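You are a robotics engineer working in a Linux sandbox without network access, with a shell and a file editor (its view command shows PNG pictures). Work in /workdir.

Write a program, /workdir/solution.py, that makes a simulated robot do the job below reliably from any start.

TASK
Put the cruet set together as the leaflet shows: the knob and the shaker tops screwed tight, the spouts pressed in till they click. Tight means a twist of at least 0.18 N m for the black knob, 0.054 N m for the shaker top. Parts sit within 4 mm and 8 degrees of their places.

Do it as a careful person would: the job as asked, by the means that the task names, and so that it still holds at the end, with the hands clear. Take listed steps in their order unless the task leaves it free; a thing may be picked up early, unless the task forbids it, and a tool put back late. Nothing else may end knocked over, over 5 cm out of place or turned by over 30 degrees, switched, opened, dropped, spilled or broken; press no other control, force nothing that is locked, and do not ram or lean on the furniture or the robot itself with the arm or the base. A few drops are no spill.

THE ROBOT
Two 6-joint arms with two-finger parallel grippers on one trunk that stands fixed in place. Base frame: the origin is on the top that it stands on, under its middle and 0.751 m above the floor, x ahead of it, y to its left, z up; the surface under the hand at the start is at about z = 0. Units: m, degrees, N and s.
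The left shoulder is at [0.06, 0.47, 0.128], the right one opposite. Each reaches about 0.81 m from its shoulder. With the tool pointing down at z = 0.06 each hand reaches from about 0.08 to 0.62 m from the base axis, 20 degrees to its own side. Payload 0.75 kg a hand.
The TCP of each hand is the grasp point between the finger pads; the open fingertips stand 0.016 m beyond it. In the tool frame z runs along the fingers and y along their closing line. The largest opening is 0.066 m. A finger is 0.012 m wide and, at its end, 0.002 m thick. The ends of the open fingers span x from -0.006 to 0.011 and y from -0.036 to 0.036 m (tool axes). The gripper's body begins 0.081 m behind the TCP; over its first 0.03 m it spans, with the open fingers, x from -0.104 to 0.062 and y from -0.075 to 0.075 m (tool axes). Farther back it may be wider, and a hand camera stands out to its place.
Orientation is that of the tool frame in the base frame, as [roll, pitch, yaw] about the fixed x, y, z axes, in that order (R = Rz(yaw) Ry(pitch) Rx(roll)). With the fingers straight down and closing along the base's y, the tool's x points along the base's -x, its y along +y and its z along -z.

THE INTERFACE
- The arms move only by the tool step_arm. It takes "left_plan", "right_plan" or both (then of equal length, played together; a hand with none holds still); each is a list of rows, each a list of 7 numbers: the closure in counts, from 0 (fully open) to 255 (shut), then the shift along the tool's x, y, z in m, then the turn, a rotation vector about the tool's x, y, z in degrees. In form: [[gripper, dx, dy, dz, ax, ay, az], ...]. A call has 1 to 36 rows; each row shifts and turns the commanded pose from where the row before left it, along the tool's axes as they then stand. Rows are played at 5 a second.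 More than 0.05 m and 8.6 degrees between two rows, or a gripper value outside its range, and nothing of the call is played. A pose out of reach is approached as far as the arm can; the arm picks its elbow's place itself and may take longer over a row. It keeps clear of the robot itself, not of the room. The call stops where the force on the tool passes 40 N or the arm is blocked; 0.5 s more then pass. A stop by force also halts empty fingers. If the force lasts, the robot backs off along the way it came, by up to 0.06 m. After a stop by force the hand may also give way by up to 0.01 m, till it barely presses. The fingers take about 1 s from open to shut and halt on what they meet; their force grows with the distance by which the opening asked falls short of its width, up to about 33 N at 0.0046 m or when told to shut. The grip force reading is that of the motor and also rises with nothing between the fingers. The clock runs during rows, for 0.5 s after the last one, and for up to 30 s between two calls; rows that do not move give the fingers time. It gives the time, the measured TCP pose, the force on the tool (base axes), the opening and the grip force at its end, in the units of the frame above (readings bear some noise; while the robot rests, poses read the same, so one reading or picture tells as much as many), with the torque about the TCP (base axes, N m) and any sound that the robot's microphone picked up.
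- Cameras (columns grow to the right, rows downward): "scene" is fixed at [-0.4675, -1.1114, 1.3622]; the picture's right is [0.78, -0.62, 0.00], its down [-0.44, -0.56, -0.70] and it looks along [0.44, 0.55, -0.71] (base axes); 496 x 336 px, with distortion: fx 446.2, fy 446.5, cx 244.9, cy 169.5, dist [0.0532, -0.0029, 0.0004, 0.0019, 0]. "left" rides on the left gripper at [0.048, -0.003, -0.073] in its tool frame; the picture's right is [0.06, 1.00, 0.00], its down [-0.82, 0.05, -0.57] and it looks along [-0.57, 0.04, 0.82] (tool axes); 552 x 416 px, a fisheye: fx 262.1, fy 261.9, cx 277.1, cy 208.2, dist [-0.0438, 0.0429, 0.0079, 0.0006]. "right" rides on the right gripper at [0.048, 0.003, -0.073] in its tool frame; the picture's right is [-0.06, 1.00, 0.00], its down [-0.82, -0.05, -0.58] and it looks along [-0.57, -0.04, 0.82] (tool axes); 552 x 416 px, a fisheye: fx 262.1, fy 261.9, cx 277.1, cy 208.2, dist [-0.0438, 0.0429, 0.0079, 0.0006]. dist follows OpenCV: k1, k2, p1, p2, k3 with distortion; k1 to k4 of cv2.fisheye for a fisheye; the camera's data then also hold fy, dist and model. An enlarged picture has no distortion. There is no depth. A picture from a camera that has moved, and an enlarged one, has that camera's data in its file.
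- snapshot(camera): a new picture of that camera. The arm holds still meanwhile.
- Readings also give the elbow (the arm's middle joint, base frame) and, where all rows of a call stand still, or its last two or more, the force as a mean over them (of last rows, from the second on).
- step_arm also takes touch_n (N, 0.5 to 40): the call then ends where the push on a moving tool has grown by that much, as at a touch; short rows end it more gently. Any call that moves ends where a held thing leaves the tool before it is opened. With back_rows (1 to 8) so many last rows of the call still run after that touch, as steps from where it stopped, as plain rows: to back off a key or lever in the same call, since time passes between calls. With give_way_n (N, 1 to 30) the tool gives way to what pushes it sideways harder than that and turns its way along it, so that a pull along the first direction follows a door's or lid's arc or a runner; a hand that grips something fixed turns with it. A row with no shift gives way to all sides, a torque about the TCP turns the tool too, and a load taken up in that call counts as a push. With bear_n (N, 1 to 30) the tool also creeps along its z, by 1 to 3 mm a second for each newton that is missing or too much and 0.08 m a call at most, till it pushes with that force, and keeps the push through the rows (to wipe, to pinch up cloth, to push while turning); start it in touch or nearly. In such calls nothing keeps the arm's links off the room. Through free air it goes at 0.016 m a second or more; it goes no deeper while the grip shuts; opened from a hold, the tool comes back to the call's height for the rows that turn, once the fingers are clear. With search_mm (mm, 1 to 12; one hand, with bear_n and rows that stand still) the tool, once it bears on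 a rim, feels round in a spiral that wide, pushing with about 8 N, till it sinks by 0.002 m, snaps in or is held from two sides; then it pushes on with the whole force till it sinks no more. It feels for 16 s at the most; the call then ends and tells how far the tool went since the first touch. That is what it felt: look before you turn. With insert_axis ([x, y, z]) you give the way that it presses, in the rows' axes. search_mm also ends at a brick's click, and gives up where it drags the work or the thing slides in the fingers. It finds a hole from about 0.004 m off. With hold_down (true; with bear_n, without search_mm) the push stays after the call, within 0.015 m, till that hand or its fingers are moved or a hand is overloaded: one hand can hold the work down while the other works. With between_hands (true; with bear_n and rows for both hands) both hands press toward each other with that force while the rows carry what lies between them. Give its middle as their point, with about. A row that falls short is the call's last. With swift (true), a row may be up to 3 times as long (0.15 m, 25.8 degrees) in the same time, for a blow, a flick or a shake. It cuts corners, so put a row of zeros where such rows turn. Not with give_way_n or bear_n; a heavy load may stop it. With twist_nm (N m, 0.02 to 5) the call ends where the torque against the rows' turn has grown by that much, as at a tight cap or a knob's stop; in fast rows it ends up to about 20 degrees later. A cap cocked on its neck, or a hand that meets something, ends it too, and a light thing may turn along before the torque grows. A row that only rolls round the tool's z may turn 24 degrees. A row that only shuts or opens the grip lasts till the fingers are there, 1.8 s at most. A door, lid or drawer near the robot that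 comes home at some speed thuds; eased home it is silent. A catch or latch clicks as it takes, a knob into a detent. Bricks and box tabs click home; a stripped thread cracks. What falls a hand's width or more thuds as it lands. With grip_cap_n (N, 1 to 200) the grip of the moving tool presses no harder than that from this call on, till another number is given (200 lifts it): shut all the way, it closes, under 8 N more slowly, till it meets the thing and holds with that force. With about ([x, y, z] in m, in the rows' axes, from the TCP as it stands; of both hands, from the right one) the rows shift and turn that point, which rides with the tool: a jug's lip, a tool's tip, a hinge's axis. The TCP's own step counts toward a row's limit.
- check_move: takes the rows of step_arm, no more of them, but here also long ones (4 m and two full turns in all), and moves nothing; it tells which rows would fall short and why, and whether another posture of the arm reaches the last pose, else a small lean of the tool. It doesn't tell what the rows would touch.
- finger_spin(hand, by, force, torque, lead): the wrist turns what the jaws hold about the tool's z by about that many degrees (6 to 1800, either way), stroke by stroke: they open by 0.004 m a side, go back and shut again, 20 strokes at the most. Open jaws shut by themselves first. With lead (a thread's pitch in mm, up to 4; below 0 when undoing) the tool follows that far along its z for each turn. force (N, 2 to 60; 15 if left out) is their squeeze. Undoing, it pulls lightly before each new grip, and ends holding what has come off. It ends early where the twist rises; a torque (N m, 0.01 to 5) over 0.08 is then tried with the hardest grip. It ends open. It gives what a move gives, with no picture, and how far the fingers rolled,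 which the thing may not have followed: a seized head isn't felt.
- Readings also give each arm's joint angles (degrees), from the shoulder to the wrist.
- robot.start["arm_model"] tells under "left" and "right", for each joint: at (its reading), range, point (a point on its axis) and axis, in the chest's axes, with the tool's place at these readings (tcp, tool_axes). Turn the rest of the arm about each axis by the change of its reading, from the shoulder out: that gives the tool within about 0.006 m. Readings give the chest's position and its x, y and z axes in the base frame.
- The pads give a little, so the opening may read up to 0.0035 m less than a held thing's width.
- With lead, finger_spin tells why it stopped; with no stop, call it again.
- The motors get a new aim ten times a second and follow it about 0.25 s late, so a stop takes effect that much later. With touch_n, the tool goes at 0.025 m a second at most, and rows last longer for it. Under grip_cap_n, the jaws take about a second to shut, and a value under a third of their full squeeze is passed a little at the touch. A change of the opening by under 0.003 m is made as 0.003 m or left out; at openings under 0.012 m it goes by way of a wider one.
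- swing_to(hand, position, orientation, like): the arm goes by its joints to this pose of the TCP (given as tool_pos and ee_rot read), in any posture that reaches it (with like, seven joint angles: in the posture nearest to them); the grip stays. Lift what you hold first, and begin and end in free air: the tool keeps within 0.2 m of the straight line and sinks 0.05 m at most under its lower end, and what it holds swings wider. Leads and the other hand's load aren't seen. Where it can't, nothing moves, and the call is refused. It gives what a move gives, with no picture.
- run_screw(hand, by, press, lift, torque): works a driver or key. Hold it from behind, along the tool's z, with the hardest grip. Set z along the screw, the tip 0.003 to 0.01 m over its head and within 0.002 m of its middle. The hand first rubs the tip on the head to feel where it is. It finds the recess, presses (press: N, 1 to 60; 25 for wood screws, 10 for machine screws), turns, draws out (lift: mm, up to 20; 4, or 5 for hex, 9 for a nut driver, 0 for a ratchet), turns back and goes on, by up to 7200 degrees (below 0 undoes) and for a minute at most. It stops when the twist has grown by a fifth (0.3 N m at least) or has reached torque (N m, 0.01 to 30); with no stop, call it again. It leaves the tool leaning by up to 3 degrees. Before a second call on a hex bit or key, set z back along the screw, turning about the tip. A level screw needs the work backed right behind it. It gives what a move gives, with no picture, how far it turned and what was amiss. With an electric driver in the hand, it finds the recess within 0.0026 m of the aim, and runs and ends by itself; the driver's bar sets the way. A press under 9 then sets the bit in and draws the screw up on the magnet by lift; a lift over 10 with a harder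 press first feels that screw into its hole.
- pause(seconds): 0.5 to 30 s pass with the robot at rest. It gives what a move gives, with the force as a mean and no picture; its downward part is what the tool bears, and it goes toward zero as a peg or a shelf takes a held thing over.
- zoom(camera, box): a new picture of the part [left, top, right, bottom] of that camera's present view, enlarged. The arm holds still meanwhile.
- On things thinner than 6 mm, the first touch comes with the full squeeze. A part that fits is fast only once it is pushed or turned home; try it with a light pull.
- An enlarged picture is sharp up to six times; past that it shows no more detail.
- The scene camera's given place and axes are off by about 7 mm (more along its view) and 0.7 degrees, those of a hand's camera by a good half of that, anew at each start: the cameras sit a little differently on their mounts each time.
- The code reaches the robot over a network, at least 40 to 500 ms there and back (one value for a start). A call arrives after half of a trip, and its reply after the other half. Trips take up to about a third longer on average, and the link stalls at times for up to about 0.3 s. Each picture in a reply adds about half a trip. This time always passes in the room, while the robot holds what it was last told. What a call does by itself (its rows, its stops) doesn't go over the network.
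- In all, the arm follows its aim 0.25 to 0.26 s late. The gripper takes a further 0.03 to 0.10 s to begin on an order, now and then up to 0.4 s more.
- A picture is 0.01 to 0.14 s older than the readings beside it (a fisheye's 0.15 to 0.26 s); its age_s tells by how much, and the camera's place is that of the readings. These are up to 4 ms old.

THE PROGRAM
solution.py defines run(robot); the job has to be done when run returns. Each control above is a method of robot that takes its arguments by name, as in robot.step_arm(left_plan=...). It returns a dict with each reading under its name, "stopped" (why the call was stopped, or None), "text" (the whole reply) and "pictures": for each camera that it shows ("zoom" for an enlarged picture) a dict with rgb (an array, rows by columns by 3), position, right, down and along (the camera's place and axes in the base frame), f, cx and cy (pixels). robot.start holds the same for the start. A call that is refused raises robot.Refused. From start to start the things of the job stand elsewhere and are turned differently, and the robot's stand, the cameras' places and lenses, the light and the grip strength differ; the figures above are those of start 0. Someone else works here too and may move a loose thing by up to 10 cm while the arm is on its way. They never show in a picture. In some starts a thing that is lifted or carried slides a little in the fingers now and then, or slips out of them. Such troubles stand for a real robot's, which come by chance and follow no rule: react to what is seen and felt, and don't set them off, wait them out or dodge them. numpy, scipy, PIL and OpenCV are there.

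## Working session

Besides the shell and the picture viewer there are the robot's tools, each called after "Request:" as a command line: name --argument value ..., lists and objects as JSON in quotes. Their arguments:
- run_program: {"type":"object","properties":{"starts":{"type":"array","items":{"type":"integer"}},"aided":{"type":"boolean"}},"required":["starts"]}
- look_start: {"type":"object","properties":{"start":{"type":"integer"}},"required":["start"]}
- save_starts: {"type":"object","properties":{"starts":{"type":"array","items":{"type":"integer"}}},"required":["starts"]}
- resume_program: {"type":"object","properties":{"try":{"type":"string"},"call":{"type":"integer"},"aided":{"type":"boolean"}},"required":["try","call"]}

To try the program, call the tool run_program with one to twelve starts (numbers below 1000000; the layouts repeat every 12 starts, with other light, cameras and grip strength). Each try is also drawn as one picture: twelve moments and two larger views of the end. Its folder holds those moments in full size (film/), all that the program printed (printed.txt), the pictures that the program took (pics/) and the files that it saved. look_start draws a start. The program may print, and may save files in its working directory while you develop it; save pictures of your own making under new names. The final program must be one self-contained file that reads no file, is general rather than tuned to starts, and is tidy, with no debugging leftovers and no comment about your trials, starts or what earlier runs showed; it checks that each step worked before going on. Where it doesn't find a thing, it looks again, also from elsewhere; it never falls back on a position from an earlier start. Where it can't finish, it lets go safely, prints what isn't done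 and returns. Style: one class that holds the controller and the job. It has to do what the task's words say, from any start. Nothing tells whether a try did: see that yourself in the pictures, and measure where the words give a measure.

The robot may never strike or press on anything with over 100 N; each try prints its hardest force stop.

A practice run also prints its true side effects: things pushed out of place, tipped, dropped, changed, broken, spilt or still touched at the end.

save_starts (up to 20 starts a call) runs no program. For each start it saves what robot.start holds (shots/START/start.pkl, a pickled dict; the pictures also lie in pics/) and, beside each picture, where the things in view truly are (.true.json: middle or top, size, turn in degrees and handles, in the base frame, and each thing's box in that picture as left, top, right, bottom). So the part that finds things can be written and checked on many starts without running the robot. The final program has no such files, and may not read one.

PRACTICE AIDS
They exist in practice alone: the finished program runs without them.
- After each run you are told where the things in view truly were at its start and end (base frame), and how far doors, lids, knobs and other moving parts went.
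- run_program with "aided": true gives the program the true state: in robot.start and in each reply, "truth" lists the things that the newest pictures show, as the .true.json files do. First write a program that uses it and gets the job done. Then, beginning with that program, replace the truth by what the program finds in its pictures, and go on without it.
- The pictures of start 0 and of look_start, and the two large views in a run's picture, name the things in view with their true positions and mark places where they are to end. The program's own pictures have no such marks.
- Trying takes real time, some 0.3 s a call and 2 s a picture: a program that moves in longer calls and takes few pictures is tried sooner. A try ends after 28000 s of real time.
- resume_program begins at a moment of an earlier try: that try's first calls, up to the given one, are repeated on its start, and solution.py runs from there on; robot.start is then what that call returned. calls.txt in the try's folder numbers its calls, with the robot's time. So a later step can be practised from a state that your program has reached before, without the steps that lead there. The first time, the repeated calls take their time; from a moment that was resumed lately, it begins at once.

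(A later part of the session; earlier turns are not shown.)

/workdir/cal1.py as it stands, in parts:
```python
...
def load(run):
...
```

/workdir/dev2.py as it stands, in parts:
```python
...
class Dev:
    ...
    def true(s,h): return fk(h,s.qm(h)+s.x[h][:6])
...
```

```bash
cd /workdir; ls -la; cat kin.py; cat cam.py
```

```text
total 124
drwxr-xr-x  8 agent agent 4096 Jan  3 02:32 .
drwxr-xr-x 22 root  root  4096 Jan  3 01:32 ..
drwx------  3 agent agent 4096 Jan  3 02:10 .config
-rw-r--r--  1 agent agent 4610 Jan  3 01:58 cal1.py
-rw-r--r--  1 agent agent 1345 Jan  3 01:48 cam.py
-rw-r--r--  1 agent agent 4327 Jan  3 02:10 dev2.py
-rw-r--r--  1 agent agent 2662 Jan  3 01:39 devlib.py
-rw-r--r--  1 agent agent  238 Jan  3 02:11 dumplog.py
-rw-r--r--  1 agent agent  602 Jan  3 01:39 e1.py
-rw-r--r--  1 agent agent 1108 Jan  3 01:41 e2.py
-rw-r--r--  1 agent agent  964 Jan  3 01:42 e3.py
-rw-r--r--  1 agent agent  661 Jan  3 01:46 e4.py
-rw-r--r--  1 agent agent 2567 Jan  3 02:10 e5.py
-rw-r--r--  1 agent agent 3164 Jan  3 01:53 fitq.py
-rw-r--r--  1 agent agent 1605 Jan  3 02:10 kin.py
-rwxr-xr-x  1 agent agent   44 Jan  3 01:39 mk.sh
-rw-r--r--  1 agent agent  782 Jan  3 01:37 mont.py
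drwxr-xr-x  2 agent agent 4096 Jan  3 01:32 pics
-rw-r--r--  1 agent agent 1396 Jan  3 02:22 rect.py
drwxr-xr-x 12 agent agent 4096 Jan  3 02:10 runs
-rw-r--r--  1 agent agent 4732 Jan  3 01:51 sfm.py
drwxr-xr-x 14 agent agent 4096 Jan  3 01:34 shots
-rw-r--r--  1 agent agent 9844 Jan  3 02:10 solution.py
drwxr-xr-x  3 agent agent 4096 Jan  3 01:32 start0
drwxr-xr-x  2 agent agent 4096 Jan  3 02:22 v
import numpy as np
from scipy.spatial.transform import Rotation as Rot
JI=[0,1,3,4,5,6]
def Rz(t): c,s=np.cos(t),np.sin(t); return np.array([[c,-s,0],[s,c,0],[0,0,1.]])
def Ry(t): c,s=np.cos(t),np.sin(t); return np.array([[c,0,s],[0,1.,0],[-s,0,c]])
SG={'left':np.array([-1,1,1,-1,1,-1.]),'right':np.ones(6)}
BASE={'left':np.array([.06,.47,.1279]),'right':np.array([.06,-.47,.1279])}
def fk(h,q,full=False):
    # q in unsigned convention (rad)
    R=Rz(q[0]); A=[R[:,2],R[:,1]]; p=BASE[h]; P=[p,p]
    R=R@Ry(q[1]); p=p+R@[.05955,0,.3]; A.append(R[:,1]); P.append(p)
    R=R@Ry(q[2]); p=p+R@[0,0,.3]; A.append(R[:,2]); P.append(p)
    R=R@Rz(q[3]); A.append(R[:,1]); P.append(p)
    R=R@Ry(q[4]); A.append(R[:,2]); P.append(p)
    R=R@Rz(q[5]); p=p+R@[0,0,.1997]
    return (p,R,np.array(A),np.array(P)) if full else (p,R)
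def jac(h,q):
    p,R,A,P=fk(h,q,True); return p,R,np.vstack([np.cross(A,p-P).T,A.T])
def qread(h,r):
    q=np.radians(np.array(r[h+'_joint angles'])[JI])*SG[h]
    return q
LO=np.radians([-175,-104,17,-175,-105,-175]); HI=np.radians([175,70,178,175,126,175])
def ik(h,p,R):
    w=np.asarray(p)-.1997*R[:,2]-BASE[h]; q1=np.arctan2(w[1],w[0]); r=np.hypot(w[0],w[1]); d=np.hypot(r,w[2])
    a=np.hypot(.05955,.3); off=np.arctan2(.05955,.3)
    c=(d*d-a*a-.09)/(2*a*.3)
    if abs(c)>1: return None
    e=np.arccos(c); q2=np.arctan2(r,w[2])-np.arctan2(.3*np.sin(e),a+.3*c)-off; q3=e+off
    M=(Rz(q1)@Ry(q2+q3)).T@R
    q=np.array([q1,q2,q3,np.arctan2(M[1,2],M[0,2]),np.arccos(np.clip(M[2,2],-1,1)),np.arctan2(M[2,1],-M[2,0])])
    return q if (q>LO).all() and (q<HI).all() else None
import numpy as np, cv2
def Rcam(p):
    R=np.array([p['right'],p['down'],p['along']]).T
    u,_,v=np.linalg.svd(R); return u@v
def rays(p,uv):
    uv=np.asarray(uv,float).reshape(-1,2)
    x=(uv[:,0]-p['cx'])/p['f']; y=(uv[:,1]-p['cy'])/p.get('fy',p['f'])
    if p.get('model')=='fisheye':
        k=p['dist']; rd=np.hypot(x,y)+1e-12; t=rd.copy()
        for _ in range(8):
            t2=t*t
            t-=(t*(1+t2*(k[0]+t2*(k[1]+t2*(k[2]+t2*k[3]))))-rd)/(1+t2*(3*k[0]+t2*(5*k[1]+t2*(7*k[2]+9*t2*k[3]))))
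        return np.c_[x/rd*np.sin(t),y/rd*np.sin(t),np.cos(t)]
    if p.get('model')=='radial':
        xy=cv2.undistortPoints(np.c_[x,y][:,None],np.eye(3),np.array(p['dist']))[:,0]; x,y=xy.T
    d=np.c_[x,y,np.ones_like(x)]; return d/np.linalg.norm(d,axis=1)[:,None]
def proj(p,X):
    X=np.asarray(X,float)
    if p.get('model')=='fisheye':
        k=p['dist']; r=np.hypot(X[...,0],X[...,1])+1e-12; t=np.arctan2(r,X[...,2]); t2=t*t
        s=t*(1+t2*(k[0]+t2*(k[1]+t2*(k[2]+t2*k[3]))))/r
        x,y=X[...,0]*s,X[...,1]*s
    else:
        x,y=X[...,0]/X[...,2],X[...,1]/X[...,2]
        if p.get('model')=='radial':
            k=p['dist']; r2=x*x+y*y; s=1+r2*(k[0]+r2*(k[1]+r2*k[4]))
            x,y=x*s+2*k[2]*x*y+k[3]*(r2+2*x*x),y*s+k[2]*(r2+2*y*y)+2*k[3]*x*y
    return np.stack([x*p['f']+p['cx'],y*p.get('fy',p['f'])+p['cy']],-1)
```

```bash
cd /workdir; cat dev2.py; cat e5.py; cat cal1.py; cat rect.py; cat mont.py; cat mk.sh
```

```text
import pickle,time,sys,cv2
def RR(rpy): return Rot.from_euler('xyz',rpy,degrees=True).as_matrix()
def rv(v): return Rot.from_rotvec(np.radians(v)).as_matrix()
DOWN=np.diag([-1.,1,-1])
def tool(yaw=0,pitch=0,spin=0): return rv([0,0,yaw])@rv([0,-pitch,0])@DOWN@rv([0,0,spin])
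class Dev:
    def __init__(s,robot,cal):
        s.robot=robot; s.r=robot.start; s.log=[('start',robot.start)]; s.ml=[]
        x,s.mount,_=pickle.load(open(cal,'rb')); s.x={'left':x[:12],'right':x[12:]}
        s.g={'left':0,'right':0}; s.qc={}
        for h in s.g:
            s.qc[h]=s.qm(h); p,R=fk(h,s.qc[h])
            s.call('swing_to',hand=h,position=p.tolist(),orientation=Rot.from_matrix(R).as_euler('xyz',degrees=True).tolist())
    def qfit(s,h,p,R,sr):
        q=q0=qread(h,s.r)
        for _ in range(3):
            p1,R1,Jq=jac(h,q); W=np.r_[[1/3e-5]*3,[1/sr]*3]
            A=np.vstack([Jq*W[:,None],np.eye(6)/5e-4]); b=np.r_[np.r_[p-p1,Rot.from_matrix(R@R1.T).as_rotvec()]*W,(q0-q)/5e-4]
            q=q+np.linalg.lstsq(A,b,rcond=None)[0]
        return q
    def qm(s,h): return s.qfit(h,np.array(s.r[h+'_tool_pos']),RR(s.r[h+'_ee_rot']),5e-4)
    def true(s,h): return fk(h,s.qm(h)+s.x[h][:6])
    def call(s,name,**k):
        r=getattr(s.robot,name)(**k)
        if 'left_tool_pos' in r: s.r=r
        return r
    def play(s,h,qs,hold=1,**k):
        rows=[]; p0,R0=fk(h,s.qc[h])
        for q in qs:
            p,R=fk(h,q); rows.append([s.g[h],*(R0.T@(p-p0)).tolist(),*Rot.from_matrix(R0.T@R).as_rotvec(degrees=True).tolist()]); p0,R0=p,R
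        rows+=[[s.g[h],0,0,0,0,0,0]]*hold
        for i in range(0,len(rows),36):
            r=s.call('step_arm',**{h+'_plan':rows[i:i+36]},**k)
            if r['stopped'] or 'out of reach' in r['text']: print('STOP',r['text'])
        s.ml.append((h,s.qc[h].copy(),np.array(qs),s.qm(h),s.r[h+'_ft_force']))
        s.qc[h]=qs[-1]; return r
    def goq(s,h,q1,v=0.04,**k):
        q0=s.qc[h]
        for n in range(1,200):
            P=[fk(h,q0+(q1-q0)*i/n) for i in range(n+1)]
            if all(np.linalg.norm(a[0]-b[0])<v and Rot.from_matrix(a[1].T@b[1]).magnitude()<np.radians(8.4) for a,b in zip(P,P[1:])): break
        return s.play(h,[q0+(q1-q0)*i/n for i in range(1,n+1)],**k)
    def go(s,h,p,R,**k):
        q=ik(h,p,R)
        if q is None: print('unreachable',h,p); return None
        return s.goq(h,q-s.x[h][:6],**k)
    def line(s,h,p,R=None,v=0.03,**k):
        p0,R0=fk(h,s.qc[h]+s.x[h][:6]); p=np.array(p,float); R=R0 if R is None else R
        d=Rot.from_matrix(R0.T@R).as_rotvec(); n=max(1,int(np.ceil(np.linalg.norm(p-p0)/v)),int(np.ceil(np.degrees(np.linalg.norm(d))/8)))
        qs=[ik(h,p0+(p-p0)*i/n,R0@Rot.from_rotvec(d*i/n).as_matrix()) for i in range(1,n+1)]
        if any(q is None for q in qs): print('unreachable line',h,p); return None
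        return s.play(h,[q-s.x[h][:6] for q in qs],**k)
    def grip(s,h,g,**k):
        s.g[h]=g; return s.call('step_arm',**{h+'_plan':[[g,0,0,0,0,0,0]]*2},**k)
    def campose(s,h,q):
        y=s.x[h]; p,R=fk(h,q+y[:6]); m=s.mount[h]
        return p+R@(m[0]+y[6:9]),R@m[1]@Rot.from_rotvec(y[9:12]).as_matrix()
    def keep(s,h,p,tag):
        m=s.mount[h]; R=Rcam(p)@m[1].T; q=s.qfit(h,p['position']-R@m[0],R,5e-5)
        p['C'],p['R']=s.campose(h,q); p['q']=q; p['tools']={k:s.true(k) for k in s.g}
        s.log.append((tag,h,p,{k:v for k,v in s.r.items() if k!='pictures'})); return p
    def snap(s,h,tag=''): return s.keep(h,s.call('snapshot',camera=h)['pictures'][h],tag)
    def zoom(s,h,X,rad,tag=''):
        C,R=s.campose(h,s.qm(h)); f=s.robot.start['pictures'][h]; v=R.T@(np.array(X)-C); uv=proj(f,v); r=max(46,rad/np.linalg.norm(v)*262)
        box=[max(0,uv[0]-r),max(0,uv[1]-r),min(552,uv[0]+r),min(416,uv[1]+r)]
        if box[2]-box[0]<20 or box[3]-box[1]<20: print('not in view',tag); return
        return s.keep(h,s.call('zoom',camera=h,box=[float(b) for b in box])['pictures']['zoom'],tag)
    def view(s,h,X,yaw,elev,dist,off=22):
        # put X 'off' degrees toward the picture's top, looking with the given heading and depression
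        R=tool(yaw,90-elev-35+off); d=rv([0,0,yaw])@rv([0,elev,0])@[1,0,0]
        C=np.array(X)-dist*d
        return C-R@(s.mount[h][0]+s.x[h][6:9]),R
    def dump(s): pickle.dump(s.log,open('log.pkl','wb')); pickle.dump(s.ml,open('moves.pkl','wb'))
def run(robot):
    import os; print(os.getcwd(), os.cpu_count(), os.path.exists('/workdir/kin.py'))
    d=Dev(robot,'/workdir/runs/007_start0/cal.pkl')
    def visit(h,X,yaw,elev,dist,targets):
        p,R=d.view(h,X,yaw,elev,dist)
        if ik(h,p,R) is None: print('skip',X,yaw,elev); return
        p0,R0=fk(h,d.qc[h]+d.x[h][:6])
        if p0[2]<0.2: d.line(h,[p0[0],p0[1],0.2])
        if p[2]<0.2:
            d.go(h,[p[0],p[1],0.2],R); d.line(h,p,R,hold=2)
        else: d.go(h,p,R,hold=2)
        d.snap(h,'v')
        for n,X,r in targets: d.zoom(h,X,r,n)
    d.line('left',[0.28,0.2,0.27])
    # gripper seen by the other hand
    d.go('right',[0.36,-0.22,0.27],tool(90,40))
    for spin in (0,-90,90):
        d.go('left',[0.30,0.14,0.23],tool(spin,0),hold=2); d.snap('right','grip')
        p,R=d.true('left'); d.zoom('right',p-R[:,2]*0.07,0.12,'gripper%d'%spin); d.zoom('right',p-R[:,2]*0.02,0.05,'fing%d'%spin)
    d.go('left',[0.25,0.36,0.28],tool(0,0))
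    h='right'
    visit(h,[0.419,-0.165,0.064],60,30,0.24,[('oil',[0.419,-0.165,0.064],0.065),('salt',[0.339,-0.18,0.044],0.04),('pepper',[0.324,-0.256,0.044],0.04)])
    visit(h,[0.437,-0.453,0.022],0,75,0.2,[('vinegar',[0.437,-0.453,0.022],0.065)])
    visit(h,[0.49,-0.246,0.018],40,50,0.25,[('pot',[0.49,-0.246,0.018],0.035)])
    visit(h,[0.27,-0.29,0.022],60,75,0.17,[('spout',[0.285,-0.339,0.022],0.03),('spout2',[0.251,-0.241,0.022],0.03),('dipper',[0.219,-0.34,0.05],0.04),('block',[0.219,-0.27,0.02],0.1)])
    visit(h,[0.13,-0.344,0.018],100,80,0.2,[('sugar',[0.12,-0.344,0.018],0.045),('dipper',[0.219,-0.34,0.05],0.04)])
    visit(h,[0.3,0.0,0.12],70,25,0.25,[('rodtop',[0.307,0.006,0.17],0.02),('stand',[0.282,0.007,0.05],0.16)])
    visit(h,[0.22,0.0,0.012],30,55,0.22,[('plate',[0.21,0.007,0.01],0.05)])
    d.line(h,[0.25,-0.3,0.28],tool(0,0))
    h='left'
    visit(h,[0.376,0.29,0.04],0,85,0.25,[('rack',[0.376,0.29,0.04],0.13),('boss',[0.40,0.29,0.055],0.02)])
    visit(h,[0.376,0.29,0.04],-60,30,0.28,[('rack',[0.376,0.29,0.04],0.13),('boss',[0.40,0.29,0.055],0.02),('stem',[0.274,0.39,0.058],0.055),('collar',[0.269,0.325,0.015],0.02),('knob',[0.269,0.26,0.027],0.025)])
    visit(h,[0.23,0.2,0.02],-60,35,0.2,[('liner',[0.257,0.211,0.037],0.035),('lid',[0.205,0.168,0.018],0.02),('top',[0.19,0.23,0.018],0.035),('knob',[0.269,0.26,0.027],0.025)])
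    visit(h,[0.23,0.27,0.02],-30,85,0.2,[('liner',[0.257,0.211,0.037],0.035),('lid',[0.205,0.168,0.018],0.02),('top',[0.19,0.23,0.018],0.035),('collar',[0.269,0.325,0.015],0.02),('stem',[0.274,0.39,0.08],0.04)])
    d.dump()
import pickle,sys,time,cv2
from kin import *
from cam import *
from scipy.optimize import least_squares
np.set_printoptions(precision=2,suppress=True,linewidth=170)
MOUNT={'left':(np.array([.04832,-.00273,-.07425]),None),'right':(np.array([.04762,.00252,-.07251]),None)}
def load(run):
    log=pickle.load(open(f'runs/{run}/log.pkl','rb')); L=[l for l in log[1:] if l[1]!='scene' and l[2].get('model')=='fisheye']
    V=[]
    mount={}
    for h in('left','right'):
        m=[];t=[]
        for l in L:
            if l[1]!=h: continue
            Rt=Rot.from_euler('xyz',l[3][h+'_ee_rot'],degrees=True).as_matrix(); m.append(Rt.T@Rcam(l[2])); t.append(Rt.T@(l[2]['position']-l[3][h+'_tool_pos']))
        mount[h]=(np.mean(t,0),Rot.from_matrix(m).mean().as_matrix())
        print(h,np.round(mount[h][0]*1e3,2),np.round(Rot.from_matrix(mount[h][1]).as_rotvec(degrees=True)*100)/100)
    for l in L:
        h=l[1]; q0=qread(h,l[3])
        def f(q):
            p,Rt=fk(h,q); return np.r_[(p+Rt@mount[h][0]-l[2]['position'])/1e-4,Rot.from_matrix((Rt@mount[h][1]).T@Rcam(l[2])).as_rotvec()/3e-4,(q-q0)/1e-3]
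        V.append(dict(h=h,q=least_squares(f,q0).x,p=l[2]))
    return V,mount
def feats(p):
    g=cv2.cvtColor(p['rgb'],cv2.COLOR_RGB2GRAY); g=(np.sqrt(g/255.)*255).astype(np.uint8)
    k,d=cv2.SIFT_create(1500,contrastThreshold=0.015,enable_precise_upscale=True).detectAndCompute(g,None)
    d=np.sqrt(d/(d.sum(1,keepdims=True)+1e-9)); uv=np.array([a.pt for a in k])
    b=rays(p,uv); ok=b[:,2]>0.35
    return uv[ok],b[ok],d[ok]
def pose(v,x,mount):
    y=x[:12] if v['h']=='left' else x[12:]
    p,R=fk(v['h'],v['q']+y[:6]); m=mount[v['h']]
    return p+R@(m[0]+y[6:9]),R@m[1]@Rot.from_rotvec(y[9:12]).as_matrix()
def calib(V,mount):
    F=[v.setdefault('f',None) or v.update(f=feats(v['p'])) or v['f'] for v in V]
    P=[pose(v,np.zeros(24),mount) for v in V]; M=[]
    for i in range(len(V)):
        for j in range(i):
            s=F[i][2]@F[j][2].T; b=s.argmax(1); a=np.arange(len(b))
            top=s[a,b]; mut=s.argmax(0)[b]==a; s[a,b]=0
            ok=mut&((1-top)<0.6*(1-s.max(1)))&(np.linalg.norm(F[i][0]-F[j][0][b],axis=1)>6)
            a,b=a[ok],b[ok]
            if len(a)<12 or np.linalg.norm(P[i][0]-P[j][0])<0.03: continue
            x1=F[i][1][a];x2=F[j][1][b]
            E,m=cv2.findEssentialMat(x1[:,:2]/x1[:,2:],x2[:,:2]/x2[:,2:],np.eye(3),cv2.RANSAC,0.999,0.005)
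            if m is None or m.sum()<12: continue
            m=m.ravel()>0
            M.append(np.c_[np.full(m.sum(),i),np.full(m.sum(),j),x1[m],x2[m]])
    M=np.vstack(M); I=M[:,0].astype(int);Jx=M[:,1].astype(int)
    sig=np.tile(np.r_[np.radians([1.5]*6),[.008]*3,np.radians([.35]*3)],2)
    def epi(x):
        P=[pose(v,x,mount) for v in V]; C=np.array([p[0] for p in P]);R=np.array([p[1] for p in P])
        a=np.einsum('nij,nj->ni',R[I],M[:,2:5]);b=np.einsum('nij,nj->ni',R[Jx],M[:,5:8]);t=C[Jx]-C[I]
        na=np.cross(t,a);nb=np.cross(t,b)
        return (na*b).sum(1)/np.sqrt((na**2).sum(1)+(nb**2).sum(1))
    x=np.zeros(24)
    for sc in [.1,.05,.03,.015,.008,.004,.002,.002,.0015,.0015,.0015]:
        e=epi(x); Jm=np.array([(epi(x+sig*1e-4*np.eye(24)[k])-e)/1e-4 for k in range(24)]).T
        w=1/(1+(e/sc)**2)**2/(sc*2)**2
        H=Jm.T@(Jm*w[:,None])+np.eye(24)
        x=x-sig*np.linalg.solve(H,Jm.T@(w*e)+x/sig)
    cross=np.array([V[i]['h']!=V[j]['h'] for i,j in zip(I,Jx)])
    print('n',len(e),'inl',(abs(e)<.003).mean().round(2),'cross',(cross&(abs(e)<.003)).sum(),'med px',np.median(abs(e))*262)
    return x,np.linalg.inv(H)*np.outer(sig,sig)
def show(x):
    for y in(x[:12],x[12:]): print('   ',np.degrees(y[:6]),y[6:9]*1e3,np.degrees(y[9:]))
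if __name__=='__main__':
    V,mount=load(sys.argv[1]); t=time.time()
    x0,cov=calib(V,mount); show(x0); print(time.time()-t)
    pickle.dump((x0,mount,[pose(v,x0,mount) for v in V]),open(f'runs/{sys.argv[1]}/cal.pkl','wb'))
    rng=np.random.default_rng(0)
    for k in range(4):
        idx=list(rng.choice(24,9,replace=False))+list(24+rng.choice(24,9,replace=False)); t=time.time()
        x,cov=calib([V[i] for i in idx],mount); print(time.time()-t)
        for h,pts in(('left',[(.3,0,.1),(.25,.25,.02)]),('right',[(.3,0,.1),(.35,-.3,.02)])):
            for p in pts:
                q=least_squares(lambda q:np.r_[fk(h,q)[0]-p,(fk(h,q)[1]-np.diag([-1,1,-1])).ravel()],[0,0,1.5,0,1.5,0]).x
                s=slice(0,6) if h=='left' else slice(12,18)
                Jq=jac(h,q)[2][:3]
                print('    ',h,(fk(h,q+x[s])[0]-fk(h,q+x0[s])[0])*1e3,'sd',np.sqrt(np.diag(Jq@cov[s,s]@Jq.T))*1e3,end=';')
            print()
import pickle,cv2,numpy as np
from cam import *
def ortho(p,O,U,V,ur,vr,res,grid=0.01,gain=1.0):
    u=np.arange(ur[0],ur[1],res); v=np.arange(vr[1],vr[0],-res)
    X=np.array(O)+u[None,:,None]*np.array(U)+v[:,None,None]*np.array(V)
    uv=proj(p,(X-p['C'])@p['R']).astype(np.float32)
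    im=cv2.remap(p['rgb'][:,:,::-1],uv[...,0],uv[...,1],cv2.INTER_CUBIC)
    im=(255*np.clip(im/255.*gain,0,1)**0.7).astype(np.uint8)
    if grid:
        o=im.copy()
        for k in np.arange(np.ceil(ur[0]/grid),ur[1]/grid):
            x=int(round((k*grid-ur[0])/res)); cv2.line(o,(x,0),(x,len(v)),(255,255,0) if k else (0,0,255),1)
        for k in np.arange(np.ceil(vr[0]/grid),vr[1]/grid):
            y=int(round((vr[1]-k*grid)/res)); cv2.line(o,(0,y),(len(u),y),(255,255,0) if k else (0,0,255),1)
        im=cv2.addWeighted(im,.75,o,.25,0)
        for k in np.arange(np.ceil(ur[0]/grid),ur[1]/grid): cv2.putText(im,'%d'%round(k*grid*1000),(int((k*grid-ur[0])/res)-8,10),0,.3,(0,255,255),1)
        for k in np.arange(np.ceil(vr[0]/grid),vr[1]/grid): cv2.putText(im,'%d'%round(k*grid*1000),(0,int((vr[1]-k*grid)/res)+3),0,.3,(0,255,255),1)
    return im
def hcat(ims):
    h=max(i.shape[0] for i in ims); return np.hstack([np.pad(i,((0,h-i.shape[0]),(0,2),(0,0))) for i in ims])
def vcat(ims):
    w=max(i.shape[1] for i in ims); return np.vstack([np.pad(i,((0,2),(0,w-i.shape[1]),(0,0))) for i in ims])
import sys, cv2, numpy as np
# usage: mont.py out cols [-r] [-s scale] files...
a=sys.argv[1:]; out=a[0]; cols=int(a[1]); a=a[2:]; rot=False; sc=1.0; lab=True
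while a[0].startswith('-'):
    if a[0]=='-r': rot=True; a=a[1:]
    elif a[0]=='-s': sc=float(a[1]); a=a[2:]
ims=[]
for f in a:
    im=cv2.imread(f)
    if rot: im=im[::-1,::-1].copy()
    if sc!=1: im=cv2.resize(im,None,fx=sc,fy=sc,interpolation=cv2.INTER_AREA if sc<1 else cv2.INTER_CUBIC)
    cv2.putText(im,f.split('/')[-1][:-4],(3,12),0,0.4,(0,255,255),1)
    ims.append(im)
h=max(i.shape[0] for i in ims); w=max(i.shape[1] for i in ims)
rows=(len(ims)+cols-1)//cols
M=np.zeros((rows*h,cols*w,3),np.uint8)
for k,i in enumerate(ims): M[k//cols*h:k//cols*h+i.shape[0],k%cols*w:k%cols*w+i.shape[1]]=i
cv2.imwrite(out,M)
#!/bin/bash
cat "$@" > /workdir/solution.py
```

View /workdir/start0/pics/000_scene.png

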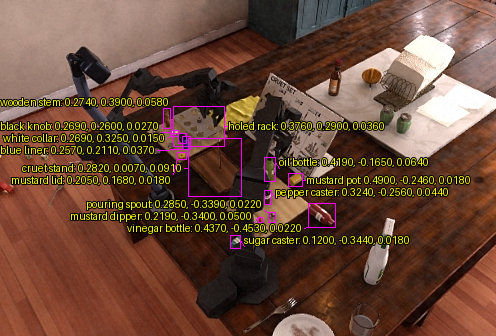

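```bash
cd /workdir; ls v runs/009_start0/pics | head -120; ls shots/0 shots/0/pics; python3 - <<'E'
import json,glob
T={}
for s in range(12):
    for f in sorted(glob.glob(f'shots/{s}/pics/*.true.json')+glob.glob(f'shots/{s}/*.true.json')):
        d=json.load(open(f))
        d=d if isinstance(d,list) else d.get('things',d)
        for t in d:
            T.setdefault(t['name'],{}).setdefault(s,set()).add((tuple(round(c*1000) for c in t['centre']),t.get('yaw'),t.get('tilt')))
for n,v in T.items():
    print(n)
    print('  ', ' | '.join(f"{s}:"+';'.join(f"{c[0]},{c[1]},{c[2]} y{y} t{t}" for c,y,t in sorted(x,key=str)) for s,x in v.items()))
E
```

```text
runs/009_start0/pics:
000_left.json
000_left.png
000_right.json
000_right.png
000_scene.json
000_scene.png
007_right.json
007_right.png
008_zoom.json
008_zoom.png
009_zoom.json
009_zoom.png
012_right.json
012_right.png
013_zoom.json
013_zoom.png
014_zoom.json
014_zoom.png
017_right.json
017_right.png
018_zoom.json
018_zoom.png
019_zoom.json
019_zoom.png
024_right.json
024_right.png
025_zoom.json
025_zoom.png
026_zoom.json
026_zoom.png
027_zoom.json
027_zoom.png
032_right.json
032_right.png
033_zoom.json
033_zoom.png
038_right.json
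038_right.png
039_zoom.json
039_zoom.png
044_right.json
044_right.png
045_zoom.json
045_zoom.png
046_zoom.json
046_zoom.png
047_zoom.json
047_zoom.png
048_zoom.json
048_zoom.png
053_right.json
053_right.png
054_zoom.json
054_zoom.png
055_zoom.json
055_zoom.png
058_right.json
058_right.png
059_zoom.json
059_zoom.png
061_zoom.json
061_zoom.png
064_right.json
064_right.png
065_zoom.json
065_zoom.png
069_left.json
069_left.png
070_zoom.json
070_zoom.png
071_zoom.json
071_zoom.png
075_left.json
075_left.png
076_zoom.json
076_zoom.png
077_zoom.json
077_zoom.png
078_zoom.json
078_zoom.png
079_zoom.json
079_zoom.png
080_zoom.json
080_zoom.png
085_left.json
085_left.png
086_zoom.json
086_zoom.png
087_zoom.json
087_zoom.png
088_zoom.json
088_zoom.png
089_zoom.json
089_zoom.png
094_left.json
094_left.png
095_zoom.json
095_zoom.png
096_zoom.json
096_zoom.png
097_zoom.json
097_zoom.png
098_zoom.json
098_zoom.png
099_zoom.json
099_zoom.png

v:
all_left.png
all_right.png
all_scene.png
m.png
m2.png
m3.png
s0_left.png
s0_right.png
s0_scene.png
s10_left.png
s10_right.png
shots/0:
pics
start.pkl

shots/0/pics:
000_left.json
000_left.png
000_left.true.json
000_right.json
000_right.png
000_right.true.json
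000_scene.json
000_scene.png
000_scene.true.json
cruet stand
   0:282,7,91 y-92.0 t0 | 1:335,-4,91 y-163.0 t0 | 2:310,-5,91 y-91.0 t0 | 3:277,-2,91 y-177.0 t0 | 4:286,13,91 y90.0 t0 | 5:227,-22,91 y-169.0 t0 | 6:309,0,91 y-90.0 t0 | 7:352,-19,91 y-177.0 t0 | 8:325,-28,91 y3.0 t0 | 9:335,6,91 y167.0 t0 | 10:253,-4,91 y155.0 t0 | 11:225,11,91 y20.0 t0
holed rack
   0:376,290,36 y-90.0 t0 | 1:376,290,36 y-90.0 t0 | 2:376,290,36 y-90.0 t0 | 3:376,290,36 y-90.0 t0 | 4:376,290,36 y-90.0 t0 | 5:376,290,36 y-90.0 t0 | 6:376,290,36 y-90.0 t0 | 7:376,290,36 y-90.0 t0 | 8:376,290,36 y-90.0 t0 | 9:376,290,36 y-90.0 t0 | 10:376,290,36 y-90.0 t0 | 11:376,290,36 y-90.0 t0
wooden stem
   0:274,390,58 y-90.0 t0 | 1:274,390,58 y-90.0 t0 | 2:274,390,58 y-90.0 t0 | 3:274,390,58 y-90.0 t0 | 4:274,390,58 y-90.0 t0 | 5:274,390,58 y-90.0 t0 | 6:274,390,58 y-90.0 t0 | 7:274,390,58 y-90.0 t0 | 8:274,390,58 y-90.0 t0 | 9:274,390,58 y-90.0 t0 | 10:274,390,58 y-90.0 t0 | 11:274,390,58 y-90.0 t0
white collar
   0:269,325,15 y-90.0 t0 | 1:269,325,15 y-90.0 t0 | 2:269,325,15 y-90.0 t0 | 3:261,338,15 y42.0 t0 | 4:269,325,15 y-90.0 t0 | 5:237,431,12 y90.0 t31 | 6:258,282,15 y-91.0 t0 | 7:280,316,15 y-1.0 t0 | 8:269,325,15 y-90.0 t0 | 9:269,325,15 y-90.0 t0 | 10:269,325,15 y-90.0 t0 | 11:269,325,15 y-90.0 t0
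oil bottle
   0:419,-165,64 y56.0 t0 | 1:353,-172,64 y-134.0 t0 | 2:429,-174,64 y-40.0 t0 | 3:344,-281,64 y-106.0 t0 | 4:416,-91,22 y-179.0 t90 | 5:445,-170,64 y165.0 t0 | 6:434,-208,64 y3.0 t0 | 7:430,-182,64 y-113.0 t0 | 8:437,-180,64 y-179.0 t0 | 9:396,-234,64 y-36.0 t0 | 10:380,-264,64 y164.0 t0 | 11:399,-195,64 y-90.0 t0
vinegar bottle
   0:437,-453,22 y-177.0 t90 | 1:418,-348,64 y60.0 t0 | 2:374,-460,22 y4.0 t90 | 3:399,-345,64 y-90.0 t0 | 4:390,-459,22 y-2.0 t90 | 5:533,-403,22 y-117.0 t90 | 6:437,-372,64 y-140.0 t0 | 7:343,-459,22 y-4.0 t90 | 8:427,-347,64 y121.0 t0 | 9:425,-309,64 y22.0 t0 | 10:354,-171,64 y94.0 t0 | 11:380,-363,64 y177.0 t0
salt caster
   0:339,-180,44 y-75.0 t0 | 1:271,-201,44 y145.0 t0 | 2:442,-348,44 y52.0 t0 | 3:330,-180,44 y-137.0 t0 | 4:315,-171,44 y-46.0 t0 | 5:292,-195,44 y-110.0 t0 | 6:287,-200,44 y-105.0 t0 | 7:422,-320,44 y110.0 t0 | 8:336,-126,30 y169.0 t65 | 9:298,-438,18 y-1.0 t90 | 10:499,-172,18 y-92.0 t90 | 11:316,-159,44 y-160.0 t0
pepper caster
   0:324,-256,44 y153.0 t0 | 1:309,-270,44 y-90.0 t0 | 2:309,-270,44 y-90.0 t0 | 3:432,-258,44 y62.0 t0 | 4:309,-270,44 y-90.0 t0 | 5:309,-270,44 y-90.0 t0 | 6:345,-254,44 y169.0 t0 | 7:303,-258,44 y-88.0 t0 | 8:323,-259,44 y-37.0 t0 | 9:399,-384,44 y30.0 t0 | 10:321,-283,44 y-175.0 t0 | 11:335,-227,44 y-75.0 t0
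sugar caster
   0:120,-344,18 y-87.0 t90 | 1:299,-336,44 y-114.0 t0 | 2:309,-345,44 y-90.0 t0 | 3:131,-326,18 y-92.0 t90 | 4:278,-352,44 y51.0 t0 | 5:141,-275,34 y-10.0 t0 | 6:303,-339,44 y-94.0 t0 | 7:271,-325,44 y-63.0 t0 | 8:315,-316,44 y-92.0 t0 | 9:304,-303,44 y95.0 t0 | 10:309,-345,44 y-90.0 t0 | 11:283,-326,44 y-7.0 t0
mustard pot
   0:490,-246,18 y-88.0 t90 | 1:365,-278,33 y-49.0 t0 | 2:343,-174,33 y115.0 t0 | 3:337,-360,33 y-9.0 t0 | 4:337,-325,33 y-178.0 t0 | 5:369,-335,33 y-15.0 t0 | 6:399,-271,33 y-94.0 t0 | 7:425,-256,33 y-171.0 t0 | 8:399,-270,33 y-90.0 t0 | 9:464,-143,27 y25.0 t21 | 10:495,-289,18 y84.0 t90 | 11:398,-248,33 y90.0 t0
blue liner
   0:257,211,37 y113.0 t0 | 1:256,185,37 y-23.0 t0 | 2:245,178,37 y74.0 t0 | 3:272,204,37 y-39.0 t0 | 4:250,207,37 y77.0 t0 | 5:211,112,14 y0.0 t90 | 6:274,190,37 y-90.0 t0 | 7:274,190,37 y-90.0 t0 | 8:234,169,37 y18.0 t0 | 9:233,183,37 y18.0 t0 | 10:274,190,37 y-90.0 t0 | 11:413,107,14 y179.0 t90
mustard lid
   0:205,168,18 y-93.0 t0 | 1:171,198,13 y-78.0 t51 | 2:169,148,9 y55.0 t8 | 3:210,163,18 y120.0 t0 | 4:171,145,9 y139.0 t8 | 5:192,199,18 y73.0 t0 | 6:185,204,18 y-39.0 t0 | 7:180,187,18 y-71.0 t0 | 8:187,157,18 y178.0 t0 | 9:170,205,13 y52.0 t50 | 10:209,190,18 y-90.0 t0 | 11:169,165,12 y59.0 t37
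mustard dipper
   0:219,-340,50 y-90.0 t0 | 1:219,-340,50 y-90.0 t0 | 2:219,-340,50 y-90.0 t0 | 3:219,-340,50 y-90.0 t0 | 4:219,-340,50 y-90.0 t0 | 5:219,-340,50 y-90.0 t0 | 6:214,-327,50 y-94.0 t0 | 7:219,-340,50 y-90.0 t0 | 8:219,-340,50 y-90.0 t0 | 9:219,-340,50 y-90.0 t0 | 10:219,-340,50 y-90.0 t0 | 11:219,-340,50 y-90.0 t0
black knob
   0:269,260,27 y-90.0 t0 | 1:269,260,27 y-90.0 t0 | 2:269,260,27 y-90.0 t0 | 3:269,260,27 y-90.0 t0 | 4:269,260,27 y-90.0 t0 | 5:269,260,27 y-90.0 t0 | 6:173,121,17 y-8.0 t90 | 7:269,260,27 y-90.0 t0 | 8:269,260,27 y-90.0 t0 | 9:269,260,27 y-90.0 t0 | 10:269,260,27 y-90.0 t0 | 11:258,235,27 y74.0 t0
pouring spout
   0:251,-241,22 y102.0 t91;285,-339,22 y-114.0 t91 | 1:132,-282,12 y179.0 t91;177,-253,22 y-141.0 t91 | 2:146,-350,12 y167.0 t91;257,-276,22 y69.0 t91 | 3:169,-245,13 y-130.0 t87;252,-210,22 y87.0 t91 | 4:117,-288,12 y-179.0 t92;181,-246,22 y82.0 t91 | 5:160,-345,11 y147.0 t112;264,-359,22 y-16.0 t91 | 6:136,-262,12 y11.0 t91;249,-324,22 y76.0 t91 | 7:161,-247,16 y-90.0 t64;219,-200,38 y-90.0 t0 | 8:182,-286,22 y-110.0 t91;257,-267,22 y108.0 t91 | 9:171,-339,13 y-139.0 t86;265,-212,22 y29.0 t92 | 10:122,-289,12 y-54.0 t92;261,-289,22 y164.0 t91 | 11:148,-219,12 y122.0 t92;157,-323,12 y-147.0 t91
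```

```bash
cd /workdir; P=runs/009_start0/pics; python3 mont.py v/m.png 3 -r -s 1 $P/024_right.png $P/058_right.png $P/044_right.png $P/069_left.png $P/075_left.png $P/085_left.png; python3 mont.py v/m2.png 5 -r -s 0.6 $P/025_zoom.png $P/026_zoom.png $P/033_zoom.png $P/039_zoom.png $P/045_zoom.png $P/047_zoom.png $P/048_zoom.png $P/054_zoom.png $P/059_zoom.png $P/061_zoom.png $P/070_zoom.png $P/076_zoom.png $P/078_zoom.png $P/079_zoom.png $P/080_zoom.png $P/086_zoom.png $P/087_zoom.png $P/088_zoom.png $P/097_zoom.png $P/065_zoom.png
```

```text
(no output)
```

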